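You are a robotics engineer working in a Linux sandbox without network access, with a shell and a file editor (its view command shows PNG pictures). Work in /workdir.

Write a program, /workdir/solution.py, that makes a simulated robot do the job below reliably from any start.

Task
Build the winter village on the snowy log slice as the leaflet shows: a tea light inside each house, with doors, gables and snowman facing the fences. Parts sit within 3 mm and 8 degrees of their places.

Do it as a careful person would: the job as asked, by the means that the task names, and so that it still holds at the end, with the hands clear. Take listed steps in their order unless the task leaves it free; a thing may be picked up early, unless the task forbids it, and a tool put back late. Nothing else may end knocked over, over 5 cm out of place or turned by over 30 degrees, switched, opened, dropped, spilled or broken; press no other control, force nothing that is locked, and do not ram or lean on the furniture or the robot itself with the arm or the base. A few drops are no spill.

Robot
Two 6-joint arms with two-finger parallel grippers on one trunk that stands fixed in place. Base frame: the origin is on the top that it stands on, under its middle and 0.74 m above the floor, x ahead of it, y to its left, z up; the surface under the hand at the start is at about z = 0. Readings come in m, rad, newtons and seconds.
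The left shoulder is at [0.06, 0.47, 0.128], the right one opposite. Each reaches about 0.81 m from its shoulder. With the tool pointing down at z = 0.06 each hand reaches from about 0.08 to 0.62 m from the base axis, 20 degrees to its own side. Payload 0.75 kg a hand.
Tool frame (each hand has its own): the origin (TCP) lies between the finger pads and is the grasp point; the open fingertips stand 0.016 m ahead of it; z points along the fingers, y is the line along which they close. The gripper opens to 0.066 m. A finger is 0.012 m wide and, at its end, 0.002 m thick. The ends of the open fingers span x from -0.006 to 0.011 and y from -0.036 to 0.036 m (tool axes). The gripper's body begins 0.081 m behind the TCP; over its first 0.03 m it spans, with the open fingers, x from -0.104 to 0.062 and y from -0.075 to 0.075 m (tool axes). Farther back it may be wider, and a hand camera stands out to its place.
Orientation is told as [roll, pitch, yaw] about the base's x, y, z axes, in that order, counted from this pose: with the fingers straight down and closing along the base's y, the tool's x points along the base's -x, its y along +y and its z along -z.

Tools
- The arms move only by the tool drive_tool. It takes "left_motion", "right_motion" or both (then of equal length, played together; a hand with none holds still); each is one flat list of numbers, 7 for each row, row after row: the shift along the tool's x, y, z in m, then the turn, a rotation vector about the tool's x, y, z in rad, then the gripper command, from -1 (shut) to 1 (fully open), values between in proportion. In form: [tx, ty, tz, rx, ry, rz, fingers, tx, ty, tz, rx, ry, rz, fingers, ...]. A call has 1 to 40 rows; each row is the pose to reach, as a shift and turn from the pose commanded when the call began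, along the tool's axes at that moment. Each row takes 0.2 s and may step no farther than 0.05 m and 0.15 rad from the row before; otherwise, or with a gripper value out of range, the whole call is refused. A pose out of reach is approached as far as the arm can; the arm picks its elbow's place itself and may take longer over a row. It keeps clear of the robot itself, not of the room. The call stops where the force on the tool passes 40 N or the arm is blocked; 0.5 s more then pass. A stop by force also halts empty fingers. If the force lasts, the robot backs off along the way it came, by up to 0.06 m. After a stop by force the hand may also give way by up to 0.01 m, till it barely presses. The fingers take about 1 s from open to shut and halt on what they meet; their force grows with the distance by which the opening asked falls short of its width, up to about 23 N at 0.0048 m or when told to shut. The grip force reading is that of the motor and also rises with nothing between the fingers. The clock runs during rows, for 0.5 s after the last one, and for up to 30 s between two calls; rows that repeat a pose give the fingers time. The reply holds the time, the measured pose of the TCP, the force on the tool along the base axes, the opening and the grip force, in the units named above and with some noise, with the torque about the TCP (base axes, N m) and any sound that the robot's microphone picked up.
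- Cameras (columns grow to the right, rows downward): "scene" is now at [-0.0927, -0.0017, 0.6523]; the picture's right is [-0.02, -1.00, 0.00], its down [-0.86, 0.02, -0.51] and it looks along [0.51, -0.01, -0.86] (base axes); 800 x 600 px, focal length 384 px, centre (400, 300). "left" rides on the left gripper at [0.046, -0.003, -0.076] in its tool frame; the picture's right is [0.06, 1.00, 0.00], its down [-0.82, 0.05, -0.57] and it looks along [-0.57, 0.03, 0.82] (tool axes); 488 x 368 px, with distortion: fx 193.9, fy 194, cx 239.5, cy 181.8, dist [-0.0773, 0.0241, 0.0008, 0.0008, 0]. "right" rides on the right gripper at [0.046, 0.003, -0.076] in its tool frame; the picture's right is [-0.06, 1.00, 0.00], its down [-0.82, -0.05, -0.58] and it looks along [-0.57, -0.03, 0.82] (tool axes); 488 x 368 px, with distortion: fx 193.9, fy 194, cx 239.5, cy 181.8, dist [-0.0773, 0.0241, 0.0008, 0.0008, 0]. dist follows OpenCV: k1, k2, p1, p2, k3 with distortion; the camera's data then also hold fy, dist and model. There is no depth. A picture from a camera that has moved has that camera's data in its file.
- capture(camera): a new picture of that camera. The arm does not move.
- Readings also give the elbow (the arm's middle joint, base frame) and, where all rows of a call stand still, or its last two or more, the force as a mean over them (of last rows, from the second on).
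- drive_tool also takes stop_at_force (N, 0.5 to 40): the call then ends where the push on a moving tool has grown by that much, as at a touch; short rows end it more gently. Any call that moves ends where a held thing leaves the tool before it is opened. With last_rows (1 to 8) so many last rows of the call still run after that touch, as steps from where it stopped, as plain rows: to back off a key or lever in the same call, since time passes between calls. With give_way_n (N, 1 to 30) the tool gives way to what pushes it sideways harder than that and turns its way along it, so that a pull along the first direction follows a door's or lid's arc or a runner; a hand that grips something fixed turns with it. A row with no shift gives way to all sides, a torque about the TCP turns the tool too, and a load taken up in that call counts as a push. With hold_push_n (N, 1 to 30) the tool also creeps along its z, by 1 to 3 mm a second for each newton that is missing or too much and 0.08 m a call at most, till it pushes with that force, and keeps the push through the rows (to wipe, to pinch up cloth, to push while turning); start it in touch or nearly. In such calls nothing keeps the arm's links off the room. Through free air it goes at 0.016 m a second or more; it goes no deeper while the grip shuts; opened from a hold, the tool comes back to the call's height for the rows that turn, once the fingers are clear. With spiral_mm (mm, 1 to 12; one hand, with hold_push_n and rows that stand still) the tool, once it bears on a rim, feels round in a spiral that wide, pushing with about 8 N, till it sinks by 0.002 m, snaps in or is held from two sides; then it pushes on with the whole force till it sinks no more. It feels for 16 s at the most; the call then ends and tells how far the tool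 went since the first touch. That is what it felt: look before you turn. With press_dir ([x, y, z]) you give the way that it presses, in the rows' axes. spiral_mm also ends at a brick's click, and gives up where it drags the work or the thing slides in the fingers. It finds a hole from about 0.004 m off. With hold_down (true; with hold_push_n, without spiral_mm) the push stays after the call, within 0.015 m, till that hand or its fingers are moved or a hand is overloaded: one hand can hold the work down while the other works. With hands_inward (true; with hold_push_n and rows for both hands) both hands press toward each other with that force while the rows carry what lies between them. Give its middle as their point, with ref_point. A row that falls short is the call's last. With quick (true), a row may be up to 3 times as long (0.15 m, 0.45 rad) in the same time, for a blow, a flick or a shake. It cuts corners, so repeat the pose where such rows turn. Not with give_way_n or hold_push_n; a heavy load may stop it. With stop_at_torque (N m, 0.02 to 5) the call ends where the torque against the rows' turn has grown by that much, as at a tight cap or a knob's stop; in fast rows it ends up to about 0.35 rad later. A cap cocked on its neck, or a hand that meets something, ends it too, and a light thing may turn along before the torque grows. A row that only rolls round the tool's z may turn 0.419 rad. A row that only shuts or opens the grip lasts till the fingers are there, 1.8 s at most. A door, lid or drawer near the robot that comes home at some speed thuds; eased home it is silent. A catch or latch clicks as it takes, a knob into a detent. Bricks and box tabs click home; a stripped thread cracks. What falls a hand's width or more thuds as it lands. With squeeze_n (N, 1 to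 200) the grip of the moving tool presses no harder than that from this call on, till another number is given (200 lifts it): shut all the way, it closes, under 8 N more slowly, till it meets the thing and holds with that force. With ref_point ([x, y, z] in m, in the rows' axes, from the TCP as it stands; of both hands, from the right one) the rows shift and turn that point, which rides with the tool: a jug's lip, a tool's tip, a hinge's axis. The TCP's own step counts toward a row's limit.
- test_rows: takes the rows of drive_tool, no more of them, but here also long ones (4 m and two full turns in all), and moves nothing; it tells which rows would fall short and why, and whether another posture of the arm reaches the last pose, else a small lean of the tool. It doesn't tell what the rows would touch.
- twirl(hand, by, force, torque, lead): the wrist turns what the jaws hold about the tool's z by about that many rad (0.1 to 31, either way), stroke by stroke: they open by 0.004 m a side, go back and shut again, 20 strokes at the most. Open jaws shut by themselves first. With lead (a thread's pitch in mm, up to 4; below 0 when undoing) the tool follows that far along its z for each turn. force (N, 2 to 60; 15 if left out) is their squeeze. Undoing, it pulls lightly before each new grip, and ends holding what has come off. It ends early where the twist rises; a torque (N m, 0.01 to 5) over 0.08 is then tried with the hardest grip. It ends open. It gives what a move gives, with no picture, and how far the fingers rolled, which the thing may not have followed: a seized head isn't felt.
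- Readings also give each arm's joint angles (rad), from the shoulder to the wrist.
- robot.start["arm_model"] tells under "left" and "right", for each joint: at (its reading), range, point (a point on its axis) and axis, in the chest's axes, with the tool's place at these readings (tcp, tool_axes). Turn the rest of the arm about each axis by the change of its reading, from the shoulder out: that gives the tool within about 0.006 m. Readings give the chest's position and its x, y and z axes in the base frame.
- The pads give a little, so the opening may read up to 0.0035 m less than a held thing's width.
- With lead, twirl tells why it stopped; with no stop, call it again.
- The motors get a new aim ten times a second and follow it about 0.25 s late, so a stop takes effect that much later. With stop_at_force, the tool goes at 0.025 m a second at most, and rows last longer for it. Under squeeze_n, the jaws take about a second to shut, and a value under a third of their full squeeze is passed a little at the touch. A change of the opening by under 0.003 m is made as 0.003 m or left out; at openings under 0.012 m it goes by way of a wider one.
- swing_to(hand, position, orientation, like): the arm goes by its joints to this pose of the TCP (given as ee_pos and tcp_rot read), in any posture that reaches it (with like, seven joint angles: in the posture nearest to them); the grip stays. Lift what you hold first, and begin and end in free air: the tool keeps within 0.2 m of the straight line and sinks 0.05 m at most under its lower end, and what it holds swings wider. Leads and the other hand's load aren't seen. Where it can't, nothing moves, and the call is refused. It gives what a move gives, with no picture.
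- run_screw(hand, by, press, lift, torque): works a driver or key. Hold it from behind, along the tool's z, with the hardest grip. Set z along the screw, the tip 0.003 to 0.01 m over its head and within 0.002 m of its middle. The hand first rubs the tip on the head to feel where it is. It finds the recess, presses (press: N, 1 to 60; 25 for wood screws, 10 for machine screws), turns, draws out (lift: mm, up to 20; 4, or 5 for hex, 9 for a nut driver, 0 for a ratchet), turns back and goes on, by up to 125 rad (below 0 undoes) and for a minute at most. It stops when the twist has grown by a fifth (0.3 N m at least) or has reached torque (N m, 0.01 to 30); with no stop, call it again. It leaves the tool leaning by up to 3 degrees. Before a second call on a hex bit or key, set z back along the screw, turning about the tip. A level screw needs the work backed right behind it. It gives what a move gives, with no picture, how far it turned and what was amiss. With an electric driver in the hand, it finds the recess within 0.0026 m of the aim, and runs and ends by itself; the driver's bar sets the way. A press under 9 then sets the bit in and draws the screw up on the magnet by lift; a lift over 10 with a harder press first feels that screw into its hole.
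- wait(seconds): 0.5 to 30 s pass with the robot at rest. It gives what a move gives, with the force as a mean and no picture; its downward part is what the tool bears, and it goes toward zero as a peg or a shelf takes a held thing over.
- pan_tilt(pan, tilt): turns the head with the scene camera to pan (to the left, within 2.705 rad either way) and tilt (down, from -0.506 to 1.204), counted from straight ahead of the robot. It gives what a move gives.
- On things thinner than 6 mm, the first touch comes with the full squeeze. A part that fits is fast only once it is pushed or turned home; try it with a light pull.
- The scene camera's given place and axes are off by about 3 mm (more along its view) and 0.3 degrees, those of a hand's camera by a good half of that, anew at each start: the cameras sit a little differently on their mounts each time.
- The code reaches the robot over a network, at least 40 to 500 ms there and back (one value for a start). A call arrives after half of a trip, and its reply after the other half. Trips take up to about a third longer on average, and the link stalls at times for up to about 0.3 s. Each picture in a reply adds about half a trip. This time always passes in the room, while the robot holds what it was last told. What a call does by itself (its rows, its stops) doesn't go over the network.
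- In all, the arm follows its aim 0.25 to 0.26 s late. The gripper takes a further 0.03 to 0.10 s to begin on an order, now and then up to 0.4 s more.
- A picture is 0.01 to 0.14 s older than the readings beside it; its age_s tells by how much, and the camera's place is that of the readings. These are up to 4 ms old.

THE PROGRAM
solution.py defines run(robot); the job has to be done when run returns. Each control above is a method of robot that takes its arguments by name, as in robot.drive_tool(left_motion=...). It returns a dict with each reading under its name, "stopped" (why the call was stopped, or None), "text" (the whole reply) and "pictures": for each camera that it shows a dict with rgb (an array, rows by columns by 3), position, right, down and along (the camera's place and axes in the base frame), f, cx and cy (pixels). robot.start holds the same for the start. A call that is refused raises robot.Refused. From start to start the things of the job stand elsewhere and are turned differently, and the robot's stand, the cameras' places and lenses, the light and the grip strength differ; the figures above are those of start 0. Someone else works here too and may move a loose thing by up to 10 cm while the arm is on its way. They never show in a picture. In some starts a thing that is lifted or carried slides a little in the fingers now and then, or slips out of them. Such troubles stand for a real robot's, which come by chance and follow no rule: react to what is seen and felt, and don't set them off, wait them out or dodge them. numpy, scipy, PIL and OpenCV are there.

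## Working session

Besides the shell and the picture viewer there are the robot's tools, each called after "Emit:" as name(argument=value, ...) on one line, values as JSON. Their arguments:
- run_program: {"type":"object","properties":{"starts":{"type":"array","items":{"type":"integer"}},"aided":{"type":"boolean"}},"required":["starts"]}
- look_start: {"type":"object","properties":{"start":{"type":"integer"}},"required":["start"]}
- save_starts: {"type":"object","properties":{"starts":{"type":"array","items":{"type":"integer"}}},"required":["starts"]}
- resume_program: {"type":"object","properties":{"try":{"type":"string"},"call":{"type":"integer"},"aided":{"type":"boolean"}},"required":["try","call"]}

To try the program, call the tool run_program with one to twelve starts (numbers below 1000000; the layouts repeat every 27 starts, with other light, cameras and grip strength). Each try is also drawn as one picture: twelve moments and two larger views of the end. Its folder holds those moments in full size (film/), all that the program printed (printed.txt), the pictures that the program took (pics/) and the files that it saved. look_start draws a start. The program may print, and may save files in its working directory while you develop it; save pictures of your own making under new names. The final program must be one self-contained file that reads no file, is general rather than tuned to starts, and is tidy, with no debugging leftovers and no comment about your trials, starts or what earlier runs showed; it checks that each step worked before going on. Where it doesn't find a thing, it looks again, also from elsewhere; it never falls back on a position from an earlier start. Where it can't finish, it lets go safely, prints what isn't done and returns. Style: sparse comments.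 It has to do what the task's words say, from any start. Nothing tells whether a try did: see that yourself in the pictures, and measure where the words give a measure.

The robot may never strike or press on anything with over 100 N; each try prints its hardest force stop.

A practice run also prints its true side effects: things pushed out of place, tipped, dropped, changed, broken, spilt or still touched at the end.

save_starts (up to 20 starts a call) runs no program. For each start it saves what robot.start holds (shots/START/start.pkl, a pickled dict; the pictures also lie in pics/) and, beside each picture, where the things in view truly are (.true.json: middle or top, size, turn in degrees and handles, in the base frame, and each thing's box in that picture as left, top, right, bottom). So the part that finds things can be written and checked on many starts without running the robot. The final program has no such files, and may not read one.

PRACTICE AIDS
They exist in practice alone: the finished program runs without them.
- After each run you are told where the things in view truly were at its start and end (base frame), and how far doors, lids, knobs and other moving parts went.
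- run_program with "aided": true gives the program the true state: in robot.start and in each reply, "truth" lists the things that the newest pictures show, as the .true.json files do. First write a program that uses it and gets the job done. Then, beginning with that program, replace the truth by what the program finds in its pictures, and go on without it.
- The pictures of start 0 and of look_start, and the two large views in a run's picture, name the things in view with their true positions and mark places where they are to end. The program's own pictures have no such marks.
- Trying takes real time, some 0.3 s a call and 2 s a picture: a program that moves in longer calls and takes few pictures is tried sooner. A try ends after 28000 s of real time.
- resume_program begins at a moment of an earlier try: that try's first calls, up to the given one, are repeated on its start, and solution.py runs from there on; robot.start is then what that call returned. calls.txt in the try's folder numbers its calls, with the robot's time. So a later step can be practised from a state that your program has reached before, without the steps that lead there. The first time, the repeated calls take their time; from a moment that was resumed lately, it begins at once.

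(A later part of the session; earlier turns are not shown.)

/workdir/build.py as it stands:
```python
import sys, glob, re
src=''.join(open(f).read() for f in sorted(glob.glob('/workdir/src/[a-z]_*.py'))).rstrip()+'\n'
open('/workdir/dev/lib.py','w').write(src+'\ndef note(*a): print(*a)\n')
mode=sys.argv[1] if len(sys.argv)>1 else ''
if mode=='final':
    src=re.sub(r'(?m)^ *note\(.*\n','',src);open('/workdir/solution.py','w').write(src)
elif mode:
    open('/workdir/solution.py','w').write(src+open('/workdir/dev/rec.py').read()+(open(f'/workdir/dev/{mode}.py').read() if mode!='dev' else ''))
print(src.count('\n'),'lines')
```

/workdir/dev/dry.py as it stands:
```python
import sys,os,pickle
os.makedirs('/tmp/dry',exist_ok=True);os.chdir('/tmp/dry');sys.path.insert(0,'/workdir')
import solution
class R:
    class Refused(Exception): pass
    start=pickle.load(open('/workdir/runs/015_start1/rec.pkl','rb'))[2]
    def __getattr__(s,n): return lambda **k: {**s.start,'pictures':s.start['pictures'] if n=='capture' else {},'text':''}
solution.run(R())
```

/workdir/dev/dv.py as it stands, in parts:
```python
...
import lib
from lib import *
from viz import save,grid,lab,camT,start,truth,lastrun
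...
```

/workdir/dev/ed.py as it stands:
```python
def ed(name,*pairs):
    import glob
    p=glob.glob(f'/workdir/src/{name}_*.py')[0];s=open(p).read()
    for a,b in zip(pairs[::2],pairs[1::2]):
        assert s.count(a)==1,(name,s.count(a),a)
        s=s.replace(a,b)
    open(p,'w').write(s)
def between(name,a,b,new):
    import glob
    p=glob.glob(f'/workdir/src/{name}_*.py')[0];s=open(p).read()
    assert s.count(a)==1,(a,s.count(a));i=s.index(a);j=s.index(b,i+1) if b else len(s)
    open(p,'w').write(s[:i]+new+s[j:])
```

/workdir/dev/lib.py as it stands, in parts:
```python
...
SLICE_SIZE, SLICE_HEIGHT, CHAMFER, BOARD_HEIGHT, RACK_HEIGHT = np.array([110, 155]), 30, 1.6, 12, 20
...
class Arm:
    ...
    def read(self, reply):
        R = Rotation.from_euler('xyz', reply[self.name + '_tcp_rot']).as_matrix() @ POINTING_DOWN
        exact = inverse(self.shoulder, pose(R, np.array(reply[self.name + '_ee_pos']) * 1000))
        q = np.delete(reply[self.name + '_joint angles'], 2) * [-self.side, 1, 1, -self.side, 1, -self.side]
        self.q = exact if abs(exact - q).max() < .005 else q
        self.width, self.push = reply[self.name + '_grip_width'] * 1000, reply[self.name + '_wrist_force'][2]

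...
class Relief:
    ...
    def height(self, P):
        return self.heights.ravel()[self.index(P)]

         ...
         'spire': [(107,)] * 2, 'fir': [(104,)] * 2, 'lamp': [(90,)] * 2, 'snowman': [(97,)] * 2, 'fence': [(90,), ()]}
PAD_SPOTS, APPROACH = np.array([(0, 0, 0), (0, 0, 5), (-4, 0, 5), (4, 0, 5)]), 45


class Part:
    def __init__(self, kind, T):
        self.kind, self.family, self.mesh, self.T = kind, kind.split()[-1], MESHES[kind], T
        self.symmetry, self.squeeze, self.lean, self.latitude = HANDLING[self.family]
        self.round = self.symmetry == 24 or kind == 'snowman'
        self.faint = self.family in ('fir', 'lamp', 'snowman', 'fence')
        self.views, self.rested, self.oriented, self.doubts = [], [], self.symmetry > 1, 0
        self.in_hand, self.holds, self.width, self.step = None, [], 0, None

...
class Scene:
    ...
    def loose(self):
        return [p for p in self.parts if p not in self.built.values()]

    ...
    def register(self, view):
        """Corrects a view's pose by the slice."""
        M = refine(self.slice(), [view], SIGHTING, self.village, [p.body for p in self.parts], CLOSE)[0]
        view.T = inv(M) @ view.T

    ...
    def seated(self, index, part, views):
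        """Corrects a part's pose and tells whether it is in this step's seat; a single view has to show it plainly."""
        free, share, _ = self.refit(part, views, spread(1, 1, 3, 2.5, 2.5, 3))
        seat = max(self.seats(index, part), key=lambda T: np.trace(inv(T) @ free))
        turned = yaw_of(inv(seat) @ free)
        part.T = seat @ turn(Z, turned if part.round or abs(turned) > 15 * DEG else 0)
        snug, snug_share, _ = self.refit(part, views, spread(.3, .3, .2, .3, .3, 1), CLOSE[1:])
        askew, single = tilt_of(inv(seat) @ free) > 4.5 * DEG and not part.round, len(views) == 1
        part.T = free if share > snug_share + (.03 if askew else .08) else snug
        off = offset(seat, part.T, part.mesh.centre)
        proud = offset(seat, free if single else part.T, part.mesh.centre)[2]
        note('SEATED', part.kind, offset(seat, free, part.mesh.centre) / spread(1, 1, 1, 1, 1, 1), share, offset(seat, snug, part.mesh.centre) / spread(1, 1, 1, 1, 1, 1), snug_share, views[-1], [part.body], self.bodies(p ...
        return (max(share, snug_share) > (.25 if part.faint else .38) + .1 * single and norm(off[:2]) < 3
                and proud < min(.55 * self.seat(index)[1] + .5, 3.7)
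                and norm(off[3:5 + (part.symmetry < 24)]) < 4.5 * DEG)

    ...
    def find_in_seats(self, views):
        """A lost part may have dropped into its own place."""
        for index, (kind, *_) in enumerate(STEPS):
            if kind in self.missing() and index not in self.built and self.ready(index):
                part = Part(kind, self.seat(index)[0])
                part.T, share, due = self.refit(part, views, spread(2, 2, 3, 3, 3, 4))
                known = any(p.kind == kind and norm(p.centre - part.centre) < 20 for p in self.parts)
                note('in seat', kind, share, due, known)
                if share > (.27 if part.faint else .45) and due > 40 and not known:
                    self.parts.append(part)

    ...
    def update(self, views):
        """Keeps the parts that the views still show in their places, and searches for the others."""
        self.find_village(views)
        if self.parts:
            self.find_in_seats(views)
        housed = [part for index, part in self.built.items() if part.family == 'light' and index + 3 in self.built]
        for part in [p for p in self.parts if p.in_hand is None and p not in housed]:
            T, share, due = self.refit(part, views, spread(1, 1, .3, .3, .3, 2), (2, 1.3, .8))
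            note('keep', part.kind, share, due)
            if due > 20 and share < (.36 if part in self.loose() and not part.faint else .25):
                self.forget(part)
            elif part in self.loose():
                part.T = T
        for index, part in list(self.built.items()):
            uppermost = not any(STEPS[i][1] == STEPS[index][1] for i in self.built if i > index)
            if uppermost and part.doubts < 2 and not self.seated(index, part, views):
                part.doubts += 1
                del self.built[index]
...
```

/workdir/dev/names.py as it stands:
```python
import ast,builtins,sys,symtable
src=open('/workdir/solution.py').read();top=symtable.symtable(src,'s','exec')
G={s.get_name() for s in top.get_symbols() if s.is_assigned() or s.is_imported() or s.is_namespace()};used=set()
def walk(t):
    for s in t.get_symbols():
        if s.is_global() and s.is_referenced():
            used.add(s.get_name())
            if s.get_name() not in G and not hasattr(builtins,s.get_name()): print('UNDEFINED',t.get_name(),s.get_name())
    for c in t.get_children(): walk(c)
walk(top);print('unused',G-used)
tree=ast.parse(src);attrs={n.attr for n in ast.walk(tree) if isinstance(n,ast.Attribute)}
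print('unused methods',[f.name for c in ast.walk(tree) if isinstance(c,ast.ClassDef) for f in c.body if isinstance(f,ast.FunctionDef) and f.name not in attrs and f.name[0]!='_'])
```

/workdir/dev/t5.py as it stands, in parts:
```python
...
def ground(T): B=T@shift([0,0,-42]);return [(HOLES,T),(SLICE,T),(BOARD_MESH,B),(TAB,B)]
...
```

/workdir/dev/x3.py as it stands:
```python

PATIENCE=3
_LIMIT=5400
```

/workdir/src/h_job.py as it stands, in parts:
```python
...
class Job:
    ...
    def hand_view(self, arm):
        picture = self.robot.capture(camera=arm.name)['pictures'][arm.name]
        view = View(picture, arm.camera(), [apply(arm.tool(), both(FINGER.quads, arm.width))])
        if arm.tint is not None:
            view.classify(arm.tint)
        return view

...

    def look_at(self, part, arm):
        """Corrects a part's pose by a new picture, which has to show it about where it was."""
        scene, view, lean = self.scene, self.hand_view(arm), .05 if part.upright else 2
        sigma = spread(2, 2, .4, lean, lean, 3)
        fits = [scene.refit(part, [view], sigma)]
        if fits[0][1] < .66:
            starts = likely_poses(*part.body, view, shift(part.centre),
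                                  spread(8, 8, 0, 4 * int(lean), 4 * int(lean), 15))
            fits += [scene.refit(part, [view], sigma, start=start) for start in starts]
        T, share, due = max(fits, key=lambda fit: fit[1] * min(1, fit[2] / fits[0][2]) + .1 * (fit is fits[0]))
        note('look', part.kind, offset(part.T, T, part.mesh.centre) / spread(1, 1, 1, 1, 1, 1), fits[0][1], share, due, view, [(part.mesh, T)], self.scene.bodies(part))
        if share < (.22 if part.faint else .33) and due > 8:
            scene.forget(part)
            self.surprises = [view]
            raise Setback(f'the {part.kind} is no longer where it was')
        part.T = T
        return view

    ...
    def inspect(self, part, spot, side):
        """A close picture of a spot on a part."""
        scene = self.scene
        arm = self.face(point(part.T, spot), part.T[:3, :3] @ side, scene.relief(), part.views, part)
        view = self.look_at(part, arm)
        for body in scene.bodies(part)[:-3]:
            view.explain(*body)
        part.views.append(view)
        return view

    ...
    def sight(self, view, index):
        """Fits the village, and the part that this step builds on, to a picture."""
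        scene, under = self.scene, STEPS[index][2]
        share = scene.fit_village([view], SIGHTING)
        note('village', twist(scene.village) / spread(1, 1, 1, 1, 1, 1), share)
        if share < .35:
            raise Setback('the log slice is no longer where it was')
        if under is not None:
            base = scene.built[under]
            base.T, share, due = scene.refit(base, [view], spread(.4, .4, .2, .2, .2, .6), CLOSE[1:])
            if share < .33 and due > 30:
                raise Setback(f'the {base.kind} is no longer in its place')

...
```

View /tmp/a.png

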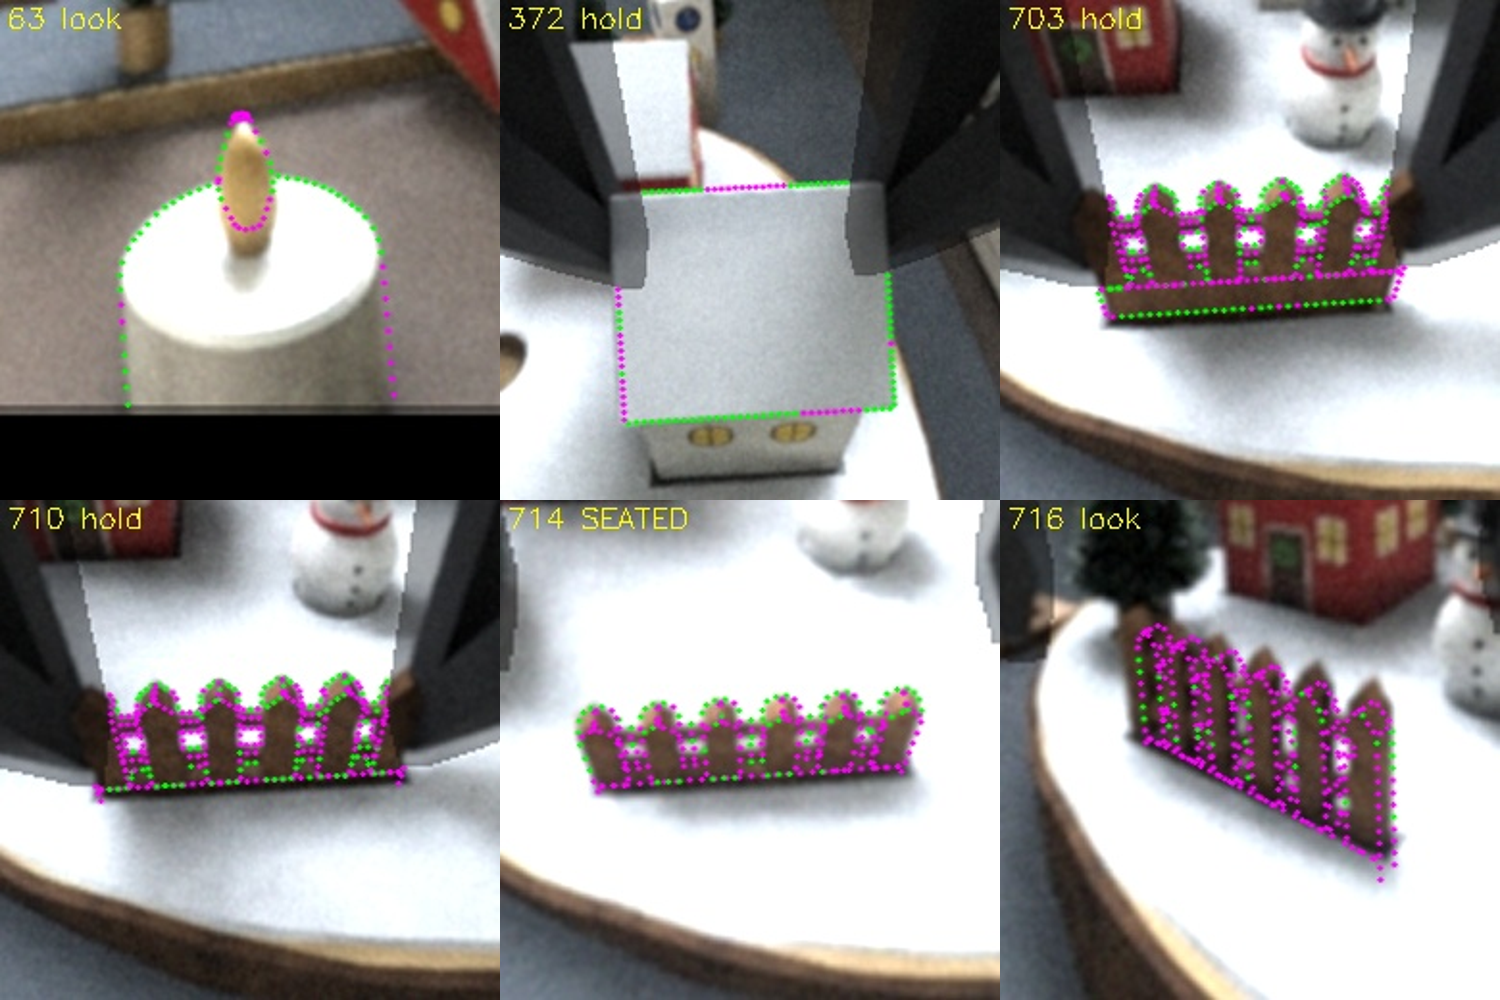

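```bash
cd /workdir; grep -n "faint\|look_at" src/*.py | cut -c1-170; cat > /tmp/e.py <<'E'
from ed import *
ed('f',"""        self.faint = self.family in ('fir', 'lamp', 'snowman', 'fence')""","""        self.clarity = CLARITY.get(self.family, 1)""",
"""PAD_SPOTS, APPROACH = np.array([(0, 0, 0), (0, 0, 5), (-4, 0, 5), (4, 0, 5)]), 45
""","""PAD_SPOTS, APPROACH = np.array([(0, 0, 0), (0, 0, 5), (-4, 0, 5), (4, 0, 5)]), 45

# How well the edges of fine or fuzzy parts show, compared with the others.
CLARITY = {'fir': .66, 'lamp': .66, 'snowman': .66, 'fence': .5}
""")
ed('g','(.25 if part.faint else .38) + .1 * single','.38 * part.clarity + .1 * single',
'share > (.27 if part.faint else .45)','share > .43 * part.clarity',
'share < (.36 if part in self.loose() and not part.faint else .25)','share < min(.36 * part.clarity, 1 if part in self.loose() else .25)')
ed('h','''    def look_at(self, part, arm):''','''    def look_at(self, part, view):''',
'scene, view, lean = self.scene, self.hand_view(arm), .05 if part.upright else 2','scene, lean = self.scene, .05 if part.upright else 2',
'share < (.22 if part.faint else .33) and due > 8','share < .33 * part.clarity and due > 8',
'''part.views, part)
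        view = self.look_at(part, arm)
''','''part.views, part)
        view = self.hand_view(arm)
        if scene.ground.height(part.centre) > RACK_HEIGHT:
            scene.register(view)
        self.look_at(part, view)
''','if share < .33 and due > 30:','if share < .25 and due > 30:')
s=open('/workdir/src/h_job.py').read().replace('self.look_at(part, arm)','self.look_at(part, self.hand_view(arm))');open('/workdir/src/h_job.py','w').write(s)
E
dev/py /tmp/e.py; python build.py x3; grep -n "faint\|look_at" src/*.py | cut -c1-170; (dev/py /tmp/fg.py /tmp/st_037_start312_891.pkl > /tmp/o1.txt 2>&1;  NOSEAT=1 dev/py /tmp/fg.py /tmp/st_037_start312_891.pkl >> /tmp/o1.txt 2>&1;  dev/py /tmp/syn.py "[16,16,15,15,15,14]" /tmp/st_037_start312_891.pkl >> /tmp/o1.txt 2>&1 ) & EXTRA=1 dev/py /tmp/fg.py /tmp/st_037_start312_{318,409,753}.pkl > /tmp/o2.txt 2>&1; wait; cat /tmp/o1.txt; grep -v '\[\] \[\]' /tmp/o2.txt
```

```text
src/c_vision.py:417:    """Poses for as many of these kinds of part as show, the clearest first; if thorough, also faint or perched ones."""
src/f_grasp.py:38:        self.faint = self.family in ('fir', 'lamp', 'snowman', 'fence')
src/g_scene.py:206:        return (max(share, snug_share) > (.25 if part.faint else .38) + .1 * single and norm(off[:2]) < 3
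src/g_scene.py:223:                if share > (.27 if part.faint else .45) and due > 40 and not known:
src/g_scene.py:250:            if due > 20 and share < (.36 if part in self.loose() and not part.faint else .25):
src/h_job.py:106:    def look_at(self, part, arm):
src/h_job.py:117:        if share < (.22 if part.faint else .33) and due > 8:
src/h_job.py:146:        view = self.look_at(part, arm)
src/h_job.py:227:        view = self.look_at(part, arm)
src/h_job.py:231:            view = self.look_at(part, arm)
src/h_job.py:271:        part.views, part.oriented = [self.look_at(part, arm)], part.symmetry > 1
2100 lines
src/c_vision.py:417:    """Poses for as many of these kinds of part as show, the clearest first; if thorough, also faint or perched ones."""
src/h_job.py:106:    def look_at(self, part, view):
src/h_job.py:149:        self.look_at(part, view)
src/h_job.py:230:        view = self.look_at(part, self.hand_view(arm))
src/h_job.py:234:            view = self.look_at(part, self.hand_view(arm))
src/h_job.py:274:        part.views, part.oriented = [self.look_at(part, self.hand_view(arm))], part.symmetry > 1
Traceback (most recent call last):
  File "/tmp/fg.py", line 13, in <module>
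    sc,views=pickle.load(open(f,'rb'));sco.clear();stage[0]=0;n=len(sc.parts);sc.update(views);print(f,len(sc.built),sc.missing(),sco if n else '',[(q.kind,q.centre,round(tilt_of(q.T)/DEG)) for q in sc.parts[n:]] if n else '')
                                                                              ~~~~~~~~~^^^^^^^
  File "/workdir/dev/lib.py", line 1646, in update
    if due > 20 and share < min(.36 * part.clarity, 1 if part in self.loose() else .25):
                                      ^^^^^^^^^^^^
AttributeError: 'Part' object has no attribute 'clarity'
Traceback (most recent call last):
  File "/tmp/fg.py", line 13, in <module>
    sc,views=pickle.load(open(f,'rb'));sco.clear();stage[0]=0;n=len(sc.parts);sc.update(views);print(f,len(sc.built),sc.missing(),sco if n else '',[(q.kind,q.centre,round(tilt_of(q.T)/DEG)) for q in sc.parts[n:]] if n else '')
                                                                              ~~~~~~~~~^^^^^^^
  File "/workdir/dev/lib.py", line 1646, in update
    if due > 20 and share < min(.36 * part.clarity, 1 if part in self.loose() else .25):
                                      ^^^^^^^^^^^^
AttributeError: 'Part' object has no attribute 'clarity'
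Traceback (most recent call last):
  File "/tmp/syn.py", line 15, in <module>
    sc,views=pickle.load(open(f,'rb'));sc.update(views);print(f)
                                       ~~~~~~~~~^^^^^^^
  File "/workdir/dev/lib.py", line 1646, in update
    if due > 20 and share < min(.36 * part.clarity, 1 if part in self.loose() else .25):
                                      ^^^^^^^^^^^^
AttributeError: 'Part' object has no attribute 'clarity'
Traceback (most recent call last):
  File "/tmp/fg.py", line 13, in <module>
    sc,views=pickle.load(open(f,'rb'));sco.clear();stage[0]=0;n=len(sc.parts);sc.update(views);print(f,len(sc.built),sc.missing(),sco if n else '',[(q.kind,q.centre,round(tilt_of(q.T)/DEG)) for q in sc.parts[n:]] if n else '')
                                                                              ~~~~~~~~~^^^^^^^
  File "/workdir/dev/lib.py", line 1646, in update
    if due > 20 and share < min(.36 * part.clarity, 1 if part in self.loose() else .25):
                                      ^^^^^^^^^^^^
AttributeError: 'Part' object has no attribute 'clarity'
```

```bash
cd /workdir; sed -i 's/share < min(.36 \* part.clarity, 1 if part in self.loose() else .25)/share < (.36 if part in self.loose() else .28) * part.clarity/' src/g_scene.py; python build.py x3; sed -i 's/^from lib import \*$/from lib import *\ndef _ss(s,d): s.__dict__.update(d);s.clarity=CLARITY.get(s.family,1)\nPart.__setstate__=_ss/' /tmp/fg.py /tmp/syn.py; (dev/py /tmp/fg.py /tmp/st_037_start312_891.pkl > /tmp/o1.txt 2>&1;  NOSEAT=1 dev/py /tmp/fg.py /tmp/st_037_start312_891.pkl >> /tmp/o1.txt 2>&1;  dev/py /tmp/syn.py "[16,16,15,15,15,14]" /tmp/st_037_start312_891.pkl >> /tmp/o1.txt 2>&1 ) & EXTRA=1 dev/py /tmp/fg.py /tmp/st_037_start312_{318,409,753}.pkl > /tmp/o2.txt 2>&1; wait; cat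 /tmp/o1.txt; grep -v '\[\] \[\]' /tmp/o2.txt
```

```text
2100 lines
/tmp/st_037_start312_891.pkl 18 [] [] []
   red roof [] [('red roof', 0.2, 1)] 17 [] 18
   white roof [] [('white roof', 0.8, 1)] 17 [] 5
   blue roof [] [('blue roof', 0.3, 0)] 17 [] 18
   spire [] [('spire', 0.4, 2)] 17 [] 5
   lamp [] [('lamp', 0.4, 1)] 17 [] 5
   snowman [] [('snowman', 0.2, 1)] 17 [] 4
   fence [] [('fence', 1.3, 4)] 17 [] 5
   fence [] [('fence', 1.0, 2)] 17 [] 5
/tmp/st_037_start312_891.pkl 18 [] [] []
   red roof [(2, 1652), (2, 51)] [('red roof', 0.3, 1), ('red house', 31.6, 0)] 15 [] 24
   white roof [(2, 657)] [('white roof', 0.7, 1)] 16 [] 8
   blue roof [(2, 1865)] [('blue roof', 0.3, 0)] 15 ['blue house'] 27
   spire [(2, 776)] [('spire', 0.6, 1)] 17 [] 7
   lamp [(2, 250)] [('lamp', 0.4, 1)] 17 [] 7
   snowman [(2, 246)] [('snowman', 0.5, 1)] 17 [] 8
   fence [] [] 17 ['fence'] 6
   fence [] [] 17 ['fence'] 6
/tmp/st_037_start312_891.pkl
   fence [287.5  60.   44. ] [(1, 1385)] [(0.1, 1)] 
   fence [346.4 -28.   44. ] [(1, 1815)] [(0.1, 0)] 
   snowman [260.3   5.   55.9] [(2, 152)] [(1.0, 1)] 
   snowman [333.5 -45.5  54.5] [(2, 104)] [(0.6, 0)] 
   snowman [274.8 -13.9  54.5] [(2, 178)] [(1.0, 0)] 
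   lamp [348.7 -10.5  50.8] [(1, 1475)] [(0.1, 0)] 
/tmp/st_037_start312_318.pkl 6 [] [(1, 1751)] [('red roof', array([ 491.8, -510.3,   19.8]), 0)]
```

```bash
cd /workdir; sed -i 's/(.36 if part in self.loose() else .28)/(.36 if part in self.loose() else .2)/' src/g_scene.py; printf '\nPATIENCE=4\n_LIMIT=6000\n' > dev/x3.py; python build.py x3 && python dev/names.py; NOSEAT=1 dev/py /tmp/fg.py /tmp/st_037_start312_891.pkl | head -4 & timeout 200 python dev/dry.py | tail -2; wait; awk 'length>120 && !/note\(/' src/*.py; cp -r src src_038
```

```text
2100 lines
unused {'run'}
unused methods []
END calls 189 wall 61 in calls 0

/tmp/st_037_start312_891.pkl 18 [] [] []
   red roof [(2, 1219)] [('red roof', 0.3, 1)] 16 [] 27
   white roof [(2, 658)] [('white roof', 0.6, 1)] 16 [] 11
   blue roof [(2, 1822)] [('blue roof', 0.3, 0)] 16 [] 26Traceback (most recent call last):
  File "/tmp/fg.py", line 22, in <module>
    print('  ',p.kind,sco,[(q.kind,float(round(norm(q.centre-p.centre),1)),round(tilt_of(q.T)/DEG)) for q in new],len(sc.built),sc.missing(),round(time.time()-t),flush=True)
    ~~~~~^^^^^^^^^^^^^^^^^^^^^^^^^^^^^^^^^^^^^^^^^^^^^^^^^^^^^^^^^^^^^^^^^^^^^^^^^^^^^^^^^^^^^^^^^^^^^^^^^^^^^^^^^^^^^^^^^^^^^^^^^^^^^^^^^^^^^^^^^^^^^^^^^^^^^^^^^^^^^^^^^^^^
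BrokenPipeError: [Errno 32] Broken pipe
Exception ignored on flushing sys.stdout:
BrokenPipeError: [Errno 32] Broken pipe
```

Emit:
run_program(starts=[316,317,318,319,320,321,322,323,324,325])

```text
start 316: the program ran to its end; ended at 922 s after 585 calls; force stops 0; side effects: none; picture: runs/038_start316/film.png
truly, at the start (base frame, m): snowy log slice middle [0.33, 0.0, 0.027], turned -90.0 degrees; battery tea light middle [0.188, 0.324, 0.03], turned -122.0 degrees; red cottage middle [0.502, 0.382, 0.031], turned -64.0 degrees; red gabled roof middle [0.39, -0.392, 0.032], turned 73.0 degrees; battery tea light middle [0.123, 0.169, 0.018], turned -100.0 degrees; white chapel middle [0.406, 0.366, 0.035], turned -131.0 degrees; white gabled roof middle [0.42, -0.265, 0.032], turned -100.0 degrees; battery tea light middle [0.177, 0.06, 0.03], turned -35.0 degrees; blue cottage middle [0.281, 0.315, 0.035], turned -132.0 degrees; blue gabled roof middle [0.302, -0.387, 0.032], turned 94.0 degrees; clock tower middle [0.425, 0.195, 0.058], turned -90.0 degrees; tower spire middle [0.423, -0.204, 0.041], turned -92.0 degrees; green village fir middle [0.358, 0.283, 0.055], turned -177.0 degrees; green village fir middle [0.276, 0.206, 0.055], turned -96.0 degrees; teal village fir middle [0.344, -0.297, 0.043], turned 57.0 degrees; picket fence middle [0.21, -0.255, 0.029], turned -90.0 degrees
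truly, at the end (base frame, m): snowy log slice middle [0.33, 0.0, 0.027], turned -90.0 degrees; red cottage middle [0.348, 0.088, 0.059], turned -90.0 degrees; red gabled roof middle [0.349, 0.088, 0.095], turned -90.0 degrees; white chapel middle [0.388, 0.012, 0.059], turned -90.0 degrees; white gabled roof middle [0.389, 0.012, 0.095], turned -89.0 degrees; blue cottage middle [0.347, -0.093, 0.059], turned -90.0 degrees; blue gabled roof middle [0.346, -0.093, 0.095], turned 90.0 degrees; clock tower middle [0.396, -0.042, 0.078], turned -90.0 degrees; tower spire middle [0.396, -0.042, 0.143], turned 0.0 degrees; green village fir middle [0.404, 0.068, 0.075], turned 176.0 degrees; green village fir middle [0.292, 0.112, 0.075], turned 63.0 degrees; teal village fir middle [0.286, -0.108, 0.063], turned 84.0 degrees; picket fence middle [0.256, 0.049, 0.049], turned -90.0 degrees; picket fence middle [0.256, -0.048, 0.049], turned -90.0 degrees; little snowman middle [0.307, 0.022, 0.06], turned -89.0 degrees; model street lantern middle [0.312, -0.03, 0.069], turned -55.0 degrees
[586] clutter 267
END calls 586 wall 1256 in calls 1115

start 317: the program ran to its end; ended at 1207 s after 711 calls; force stops 0; side effects: none; picture: runs/038_start317/film.png
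truly, at the start (base frame, m): snowy log slice middle [0.33, 0.0, 0.027], turned -90.0 degrees; battery tea light middle [0.18, 0.36, 0.03], turned -140.0 degrees; red cottage middle [0.423, 0.397, 0.035], turned 179.0 degrees; red gabled roof middle [0.491, -0.319, 0.029], turned -36.0 degrees; battery tea light middle [0.185, 0.139, 0.03], turned 95.0 degrees; white chapel middle [0.44, 0.276, 0.035], turned -83.0 degrees; white gabled roof middle [0.38, -0.276, 0.032], turned -74.0 degrees; battery tea light middle [0.26, 0.309, 0.03], turned -174.0 degrees; blue cottage middle [0.337, 0.349, 0.035], turned -148.0 degrees; blue gabled roof middle [0.351, -0.364, 0.032], turned 111.0 degrees; clock tower middle [0.349, 0.187, 0.058], turned -4.0 degrees; tower spire middle [0.43, -0.185, 0.041], turned -70.0 degrees; green village fir middle [0.378, 0.267, 0.055], turned -79.0 degrees; green village fir middle [0.282, 0.205, 0.055], turned 162.0 degrees; teal village fir middle [0.283, -0.269, 0.043], turned -157.0 degrees; picket fence middle [0.21, -0.255, 0.029], turned -90.0 degrees
truly, at the end (base frame, m): snowy log slice middle [0.33, 0.0, 0.027], turned -90.0 degrees; red cottage middle [0.349, 0.087, 0.059], turned -90.0 degrees; red gabled roof middle [0.349, 0.087, 0.095], turned 90.0 degrees; white chapel middle [0.388, 0.012, 0.059], turned -90.0 degrees; white gabled roof middle [0.388, 0.013, 0.095], turned -90.0 degrees; blue cottage middle [0.347, -0.094, 0.059], turned -90.0 degrees; blue gabled roof middle [0.347, -0.094, 0.095], turned 90.0 degrees; clock tower middle [0.397, -0.042, 0.078], turned 0.0 degrees; tower spire middle [0.397, -0.042, 0.143], turned 0.0 degrees; green village fir middle [0.292, 0.112, 0.075], turned -119.0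 degrees; green village fir middle [0.405, 0.068, 0.075], turned -6.0 degrees; teal village fir middle [0.286, -0.109, 0.063], turned 57.0 degrees; picket fence middle [0.257, -0.048, 0.049], turned -90.0 degrees; picket fence middle [0.257, 0.048, 0.049], turned -90.0 degrees; little snowman middle [0.308, 0.022, 0.06], turned -91.0 degrees; model street lantern middle [0.312, -0.03, 0.069], turned -104.0 degrees
[712] clutter 297
END calls 712 wall 1522 in calls 1363

start 318: the program ran to its end; ended at 1218 s after 664 calls; force stops 0; side effects: none; picture: runs/038_start318/film.png
truly, at the start (base frame, m): snowy log slice middle [0.33, 0.0, 0.027], turned -90.0 degrees; battery tea light middle [0.221, 0.416, 0.024], turned 87.0 degrees; red cottage middle [0.458, 0.416, 0.031], turned -25.0 degrees; red gabled roof middle [0.464, -0.377, 0.032], turned -174.0 degrees; battery tea light middle [0.137, 0.134, 0.018], turned 101.0 degrees; white chapel middle [0.4, 0.281, 0.035], turned -180.0 degrees; white gabled roof middle [0.394, -0.248, 0.032], turned -164.0 degrees; battery tea light middle [0.13, 0.266, 0.018], turned 142.0 degrees; blue cottage middle [0.371, 0.354, 0.035], turned -123.0 degrees; blue gabled roof middle [0.28, -0.348, 0.032], turned 0.0 degrees; clock tower middle [0.358, 0.218, 0.058], turned 89.0 degrees; tower spire middle [0.43, -0.185, 0.041], turned -70.0 degrees; green village fir middle [0.32, 0.275, 0.055], turned -90.0 degrees; green village fir middle [0.435, 0.212, 0.055], turned -127.0 degrees; teal village fir middle [0.287, -0.264, 0.043], turned 107.0 degrees; picket fence middle [0.21, -0.255, 0.029], turned -90.0 degrees
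truly, at the end (base frame, m): snowy log slice middle [0.33, 0.0, 0.027], turned -90.0 degrees; red cottage middle [0.348, 0.089, 0.059], turned -90.0 degrees; red gabled roof middle [0.348, 0.089, 0.095], turned 90.0 degrees; white chapel middle [0.389, 0.013, 0.059], turned -90.0 degrees; white gabled roof middle [0.388, 0.013, 0.095], turned 90.0 degrees; blue cottage middle [0.346, -0.094, 0.059], turned -90.0 degrees; blue gabled roof middle [0.346, -0.094, 0.095], turned 90.0 degrees; clock tower middle [0.396, -0.041, 0.078], turned 90.0 degrees; tower spire middle [0.397, -0.041, 0.143], turned -91.0 degrees; green village fir middle [0.292, 0.112, 0.075], turned 41.0 degrees; green village fir middle [0.404, 0.069, 0.075], turned -169.0 degrees; teal village fir middle [0.286, -0.108, 0.063], turned 124.0 degrees; picket fence middle [0.256, 0.049, 0.049], turned -90.0 degrees; picket fence middle [0.256, -0.047, 0.049], turned -90.0 degrees; little snowman middle [0.307, 0.022, 0.06], turned -91.0 degrees; model street lantern middle [0.312, -0.03, 0.069], turned -91.0 degrees
[665] clutter 254
END calls 665 wall 1532 in calls 1375

start 319: the program ran to its end; ended at 1204 s after 774 calls; force stops 0; side effects: none; picture: runs/038_start319/film.png
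truly, at the start (base frame, m): snowy log slice middle [0.33, 0.0, 0.027], turned -90.0 degrees; battery tea light middle [0.2, 0.377, 0.03], turned 120.0 degrees; red cottage middle [0.479, 0.372, 0.035], turned -107.0 degrees; red gabled roof middle [0.498, -0.351, 0.026], turned -175.0 degrees; battery tea light middle [0.176, 0.258, 0.03], turned 28.0 degrees; white chapel middle [0.42, 0.272, 0.035], turned -170.0 degrees; white gabled roof middle [0.388, -0.264, 0.032], turned 27.0 degrees; battery tea light middle [0.144, 0.199, 0.024], turned 106.0 degrees; blue cottage middle [0.336, 0.365, 0.035], turned -3.0 degrees; blue gabled roof middle [0.289, -0.369, 0.032], turned 63.0 degrees; clock tower middle [0.425, 0.195, 0.058], turned -90.0 degrees; tower spire middle [0.43, -0.185, 0.041], turned -70.0 degrees; green village fir middle [0.276, 0.395, 0.055], turned 103.0 degrees; green village fir middle [0.31, 0.205, 0.055], turned -90.0 degrees; teal village fir middle [0.283, -0.291, 0.043], turned 42.0 degrees; picket fence middle [0.21, -0.255, 0.029], turned -90.0 degrees
truly, at the end (base frame, m): snowy log slice middle [0.33, 0.002, 0.027], turned -90.0 degrees; red cottage middle [0.349, 0.09, 0.059], turned -90.0 degrees; red gabled roof middle [0.349, 0.091, 0.095], turned -90.0 degrees; white chapel middle [0.388, 0.014, 0.059], turned -90.0 degrees; white gabled roof middle [0.389, 0.014, 0.095], turned 90.0 degrees; blue cottage middle [0.346, -0.092, 0.059], turned -90.0 degrees; blue gabled roof middle [0.347, -0.092, 0.095], turned 90.0 degrees; clock tower middle [0.396, -0.04, 0.078], turned -90.0 degrees; tower spire middle [0.396, -0.04, 0.143], turned -1.0 degrees; green village fir middle [0.293, 0.114, 0.075], turned -132.0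 degrees; green village fir middle [0.405, 0.069, 0.075], turned -100.0 degrees; teal village fir middle [0.286, -0.106, 0.063], turned 69.0 degrees; picket fence middle [0.258, 0.051, 0.049], turned -90.0 degrees; picket fence middle [0.256, -0.045, 0.049], turned -90.0 degrees; little snowman middle [0.308, 0.024, 0.06], turned -88.0 degrees; model street lantern middle [0.312, -0.028, 0.069], turned -105.0 degrees
[775] clutter 355
END calls 775 wall 1631 in calls 1461

start 320: the program ran to its end; ended at 1486 s after 881 calls; force stops 0; side effects: none; picture: runs/038_start320/film.png
truly, at the start (base frame, m): snowy log slice middle [0.33, 0.0, 0.027], turned -90.0 degrees; battery tea light middle [0.135, 0.335, 0.018], turned 117.0 degrees; red cottage middle [0.392, 0.355, 0.035], turned 17.0 degrees; red gabled roof middle [0.417, -0.42, 0.027], turned -155.0 degrees; battery tea light middle [0.161, 0.218, 0.03], turned 28.0 degrees; white chapel middle [0.533, 0.307, 0.024], turned -13.0 degrees; white gabled roof middle [0.455, -0.261, 0.032], turned 54.0 degrees; battery tea light middle [0.143, 0.159, 0.024], turned 64.0 degrees; blue cottage middle [0.304, 0.374, 0.035], turned -127.0 degrees; blue gabled roof middle [0.32, -0.355, 0.032], turned -10.0 degrees; clock tower middle [0.443, 0.186, 0.058], turned -15.0 degrees; tower spire middle [0.43, -0.185, 0.041], turned -70.0 degrees; green village fir middle [0.293, 0.26, 0.055], turned -175.0 degrees; green village fir middle [0.31, 0.205, 0.055], turned -90.0 degrees; teal village fir middle [0.456, -0.335, 0.043], turned 163.0 degrees; picket fence middle [0.21, -0.255, 0.029], turned -90.0 degrees
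truly, at the end (base frame, m): snowy log slice middle [0.33, 0.0, 0.027], turned -90.0 degrees; red cottage middle [0.349, 0.089, 0.059], turned -90.0 degrees; red gabled roof middle [0.349, 0.089, 0.095], turned -90.0 degrees; white chapel middle [0.389, 0.012, 0.059], turned -90.0 degrees; white gabled roof middle [0.389, 0.012, 0.095], turned -90.0 degrees; blue cottage middle [0.346, -0.093, 0.059], turned -90.0 degrees; blue gabled roof middle [0.346, -0.093, 0.095], turned 90.0 degrees; clock tower middle [0.396, -0.041, 0.078], turned 180.0 degrees; tower spire middle [0.397, -0.041, 0.143], turned -2.0 degrees; green village fir middle [0.405, 0.068, 0.075], turned 173.0 degrees; green village fir middle [0.292, 0.113, 0.075], turned -111.0 degrees; teal village fir middle [0.286, -0.107, 0.063], turned 55.0 degrees; picket fence middle [0.256, -0.047, 0.049], turned -90.0 degrees; picket fence middle [0.256, 0.049, 0.049], turned -90.0 degrees; little snowman middle [0.308, 0.023, 0.06], turned -89.0 degrees; model street lantern middle [0.312, -0.03, 0.069], turned -54.0 degrees
[882] clutter 234
END calls 882 wall 1785 in calls 1610

start 321: the program ran to its end; ended at 973 s after 636 calls; force stops 0; side effects: none; picture: runs/038_start321/film.png
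truly, at the start (base frame, m): snowy log slice middle [0.33, 0.0, 0.027], turned -90.0 degrees; battery tea light middle [0.216, 0.397, 0.03], turned 19.0 degrees; red cottage middle [0.386, 0.367, 0.035], turned 5.0 degrees; red gabled roof middle [0.449, -0.417, 0.026], turned -93.0 degrees; battery tea light middle [0.242, 0.191, 0.03], turned 92.0 degrees; white chapel middle [0.433, 0.253, 0.035], turned 74.0 degrees; white gabled roof middle [0.367, -0.275, 0.032], turned 20.0 degrees; battery tea light middle [0.144, 0.14, 0.024], turned 82.0 degrees; blue cottage middle [0.295, 0.417, 0.031], turned 39.0 degrees; blue gabled roof middle [0.32, -0.355, 0.032], turned -10.0 degrees; clock tower middle [0.372, 0.199, 0.058], turned -60.0 degrees; tower spire middle [0.277, -0.196, 0.041], turned -117.0 degrees; green village fir middle [0.453, 0.338, 0.055], turned 1.0 degrees; green village fir middle [0.31, 0.205, 0.055], turned -90.0 degrees; teal village fir middle [0.285, -0.26, 0.043], turned -54.0 degrees; picket fence middle [0.21, -0.255, 0.029], turned -90.0 degrees
truly, at the end (base frame, m): snowy log slice middle [0.33, 0.0, 0.027], turned -90.0 degrees; red cottage middle [0.348, 0.088, 0.059], turned -90.0 degrees; red gabled roof middle [0.348, 0.088, 0.095], turned 90.0 degrees; white chapel middle [0.388, 0.012, 0.059], turned -89.0 degrees; white gabled roof middle [0.388, 0.013, 0.095], turned 90.0 degrees; blue cottage middle [0.346, -0.093, 0.059], turned -90.0 degrees; blue gabled roof middle [0.347, -0.093, 0.095], turned 90.0 degrees; clock tower middle [0.396, -0.042, 0.078], turned -180.0 degrees; tower spire middle [0.396, -0.042, 0.143], turned -2.0 degrees; green village fir middle [0.404, 0.068, 0.075], turned -30.0 degrees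; green village fir middle [0.292, 0.112, 0.075], turned -117.0 degrees; teal village fir middle [0.286, -0.108, 0.063], turned 168.0 degrees; picket fence middle [0.256, -0.047, 0.049], turned -90.0 degrees; picket fence middle [0.256, 0.049, 0.049], turned -90.0 degrees; little snowman middle [0.307, 0.022, 0.06], turned -89.0 degrees; model street lantern middle [0.312, -0.03, 0.069], turned 158.0 degrees
[637] clutter 304
END calls 637 wall 1253 in calls 1122

start 322: the program ran to its end; ended at 998 s after 662 calls; force stops 0; side effects: none; picture: runs/038_start322/film.png
truly, at the start (base frame, m): snowy log slice middle [0.33, 0.0, 0.027], turned -90.0 degrees; battery tea light middle [0.135, 0.331, 0.018], turned -6.0 degrees; red cottage middle [0.473, 0.396, 0.031], turned 70.0 degrees; red gabled roof middle [0.432, -0.349, 0.032], turned 167.0 degrees; battery tea light middle [0.195, 0.264, 0.03], turned 99.0 degrees; white chapel middle [0.453, 0.266, 0.035], turned 117.0 degrees; white gabled roof middle [0.42, -0.265, 0.032], turned -100.0 degrees; battery tea light middle [0.169, 0.191, 0.03], turned 24.0 degrees; blue cottage middle [0.288, 0.387, 0.035], turned 35.0 degrees; blue gabled roof middle [0.32, -0.355, 0.032], turned -10.0 degrees; clock tower middle [0.363, 0.192, 0.058], turned 123.0 degrees; tower spire middle [0.369, -0.184, 0.041], turned -7.0 degrees; green village fir middle [0.32, 0.275, 0.055], turned -90.0 degrees; green village fir middle [0.31, 0.205, 0.055], turned -90.0 degrees; teal village fir middle [0.28, -0.251, 0.043], turned 90.0 degrees; picket fence middle [0.21, -0.255, 0.029], turned -90.0 degrees
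truly, at the end (base frame, m): snowy log slice middle [0.33, 0.0, 0.027], turned -90.0 degrees; red cottage middle [0.349, 0.088, 0.059], turned -90.0 degrees; red gabled roof middle [0.349, 0.088, 0.095], turned 90.0 degrees; white chapel middle [0.388, 0.011, 0.059], turned -90.0 degrees; white gabled roof middle [0.388, 0.012, 0.095], turned -90.0 degrees; blue cottage middle [0.347, -0.094, 0.059], turned -90.0 degrees; blue gabled roof middle [0.347, -0.094, 0.095], turned 90.0 degrees; clock tower middle [0.397, -0.042, 0.078], turned 0.0 degrees; tower spire middle [0.396, -0.043, 0.143], turned -91.0 degrees; green village fir middle [0.405, 0.067, 0.075], turned -117.0 degrees; green village fir middle [0.292, 0.112, 0.075], turned -105.0 degrees; teal village fir middle [0.286, -0.108, 0.063], turned -39.0 degrees; picket fence middle [0.257, -0.048, 0.049], turned -90.0 degrees; picket fence middle [0.257, 0.048, 0.049], turned -90.0 degrees; little snowman middle [0.308, 0.022, 0.06], turned -88.0 degrees; model street lantern middle [0.312, -0.03, 0.069], turned -51.0 degrees
[663] clutter 298
END calls 663 wall 1358 in calls 1199

start 323: the program ran to its end; ended at 1006 s after 639 calls; force stops 0; side effects: none; picture: runs/038_start323/film.png
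truly, at the start (base frame, m): snowy log slice middle [0.329, -0.009, 0.027], turned -90.0 degrees; battery tea light middle [0.224, 0.407, 0.024], turned -5.0 degrees; red cottage middle [0.4, 0.294, 0.035], turned 85.0 degrees; red gabled roof middle [0.459, -0.382, 0.032], turned 20.0 degrees; battery tea light middle [0.243, 0.285, 0.03], turned 88.0 degrees; white chapel middle [0.495, 0.262, 0.031], turned -10.0 degrees; white gabled roof middle [0.415, -0.262, 0.032], turned -149.0 degrees; battery tea light middle [0.145, 0.196, 0.024], turned 29.0 degrees; blue cottage middle [0.319, 0.346, 0.035], turned -82.0 degrees; blue gabled roof middle [0.284, -0.386, 0.032], turned 114.0 degrees; clock tower middle [0.424, 0.186, 0.058], turned -90.0 degrees; tower spire middle [0.429, -0.194, 0.041], turned -70.0 degrees; green village fir middle [0.319, 0.266, 0.055], turned -90.0 degrees; green village fir middle [0.335, 0.185, 0.055], turned -120.0 degrees; teal village fir middle [0.489, -0.275, 0.031], turned -125.0 degrees; picket fence middle [0.209, -0.264, 0.029], turned -90.0 degrees
truly, at the end (base frame, m): snowy log slice middle [0.329, -0.009, 0.027], turned -90.0 degrees; red cottage middle [0.348, 0.079, 0.059], turned -90.0 degrees; red gabled roof middle [0.348, 0.08, 0.095], turned -90.0 degrees; white chapel middle [0.387, 0.003, 0.059], turned -89.0 degrees; white gabled roof middle [0.388, 0.003, 0.095], turned -89.0 degrees; blue cottage middle [0.345, -0.103, 0.059], turned -90.0 degrees; blue gabled roof middle [0.346, -0.102, 0.095], turned -90.0 degrees; clock tower middle [0.395, -0.051, 0.078], turned -90.0 degrees; tower spire middle [0.395, -0.051, 0.143], turned 0.0 degrees; green village fir middle [0.403, 0.059, 0.075],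 turned 102.0 degrees; green village fir middle [0.291, 0.103, 0.075], turned 22.0 degrees; teal village fir middle [0.285, -0.117, 0.063], turned 79.0 degrees; picket fence middle [0.255, -0.057, 0.049], turned -90.0 degrees; picket fence middle [0.255, 0.039, 0.049], turned -90.0 degrees; little snowman middle [0.306, 0.013, 0.06], turned -90.0 degrees; model street lantern middle [0.311, -0.039, 0.069], turned 46.0 degrees
[640] clutter 275
END calls 640 wall 1287 in calls 1133

start 324: the program ran to its end; ended at 955 s after 631 calls; force stops 0; side effects: none; picture: runs/038_start324/film.png
truly, at the start (base frame, m): snowy log slice middle [0.33, 0.0, 0.027], turned -90.0 degrees; battery tea light middle [0.114, 0.342, 0.018], turned 79.0 degrees; red cottage middle [0.498, 0.368, 0.032], turned -108.0 degrees; red gabled roof middle [0.469, -0.42, 0.026], turned 72.0 degrees; battery tea light middle [0.175, 0.07, 0.03], turned -87.0 degrees; white chapel middle [0.3, 0.389, 0.035], turned 158.0 degrees; white gabled roof middle [0.371, -0.247, 0.032], turned -90.0 degrees; battery tea light middle [0.126, 0.177, 0.018], turned -27.0 degrees; blue cottage middle [0.398, 0.387, 0.035], turned 152.0 degrees; blue gabled roof middle [0.307, -0.419, 0.026], turned 176.0 degrees; clock tower middle [0.375, 0.197, 0.058], turned 140.0 degrees; tower spire middle [0.282, -0.193, 0.041], turned -84.0 degrees; green village fir middle [0.32, 0.275, 0.055], turned -90.0 degrees; green village fir middle [0.31, 0.205, 0.055], turned -90.0 degrees; teal village fir middle [0.578, -0.294, 0.012], turned 84.0 degrees; picket fence middle [0.21, -0.255, 0.029], turned -90.0 degrees
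truly, at the end (base frame, m): snowy log slice middle [0.331, -0.001, 0.027], turned -90.0 degrees; red cottage middle [0.348, 0.088, 0.059], turned -90.0 degrees; red gabled roof middle [0.347, 0.087, 0.095], turned -90.0 degrees; white chapel middle [0.388, 0.011, 0.059], turned -90.0 degrees; white gabled roof middle [0.388, 0.011, 0.095], turned -90.0 degrees; blue cottage middle [0.347, -0.095, 0.059], turned -90.0 degrees; blue gabled roof middle [0.347, -0.095, 0.095], turned -90.0 degrees; clock tower middle [0.396, -0.042, 0.078], turned 0.0 degrees; tower spire middle [0.397, -0.042, 0.143], turned 0.0 degrees; green village fir middle [0.292, 0.111, 0.075], turned -139.0 degrees; green village fir middle [0.405, 0.068, 0.075], turned 95.0 degrees; teal village fir middle [0.287, -0.108, 0.063], turned 49.0 degrees; picket fence middle [0.257, -0.049, 0.049], turned -90.0 degrees; picket fence middle [0.257, 0.048, 0.049], turned -90.0 degrees; little snowman middle [0.308, 0.022, 0.06], turned -91.0 degrees; model street lantern middle [0.313, -0.031, 0.069], turned -103.0 degrees
[632] clutter 393
END calls 632 wall 1272 in calls 1125

start 325: the program ran to its end; ended at 1052 s after 680 calls; force stops 0; side effects: none; picture: runs/038_start325/film.png
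truly, at the start (base frame, m): snowy log slice middle [0.329, 0.002, 0.027], turned -90.0 degrees; battery tea light middle [0.132, 0.324, 0.018], turned -25.0 degrees; red cottage middle [0.396, 0.389, 0.035], turned 77.0 degrees; red gabled roof middle [0.391, -0.364, 0.032], turned 159.0 degrees; battery tea light middle [0.115, 0.244, 0.018], turned -9.0 degrees; white chapel middle [0.392, 0.299, 0.035], turned 14.0 degrees; white gabled roof middle [0.419, -0.263, 0.032], turned -100.0 degrees; battery tea light middle [0.237, 0.293, 0.03], turned 27.0 degrees; blue cottage middle [0.272, 0.362, 0.035], turned 131.0 degrees; blue gabled roof middle [0.305, -0.392, 0.032], turned 174.0 degrees; clock tower middle [0.423, 0.197, 0.058], turned -90.0 degrees; tower spire middle [0.362, -0.192, 0.041], turned -165.0 degrees; green village fir middle [0.475, 0.385, 0.055], turned -138.0 degrees; green village fir middle [0.308, 0.207, 0.055], turned -90.0 degrees; teal village fir middle [0.28, -0.285, 0.043], turned 17.0 degrees; picket fence middle [0.209, -0.253, 0.029], turned -90.0 degrees
truly, at the end (base frame, m): snowy log slice middle [0.329, 0.003, 0.027], turned -90.0 degrees; red cottage middle [0.348, 0.091, 0.059], turned -90.0 degrees; red gabled roof middle [0.348, 0.091, 0.095], turned 90.0 degrees; white chapel middle [0.387, 0.015, 0.059], turned -90.0 degrees; white gabled roof middle [0.387, 0.015, 0.095], turned -90.0 degrees; blue cottage middle [0.345, -0.091, 0.059], turned -90.0 degrees; blue gabled roof middle [0.345, -0.092, 0.095], turned -90.0 degrees; clock tower middle [0.395, -0.039, 0.078], turned -91.0 degrees; tower spire middle [0.395, -0.039, 0.143], turned -91.0 degrees; green village fir middle [0.404, 0.07, 0.075],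 turned 177.0 degrees; green village fir middle [0.292, 0.115, 0.075], turned 62.0 degrees; teal village fir middle [0.285, -0.104, 0.063], turned -123.0 degrees; picket fence middle [0.256, 0.051, 0.049], turned -90.0 degrees; picket fence middle [0.255, -0.044, 0.049], turned -90.0 degrees; little snowman middle [0.307, 0.025, 0.06], turned -90.0 degrees; model street lantern middle [0.311, -0.027, 0.069], turned -92.0 degrees
[681] clutter 410
END calls 681 wall 1351 in calls 1203
```

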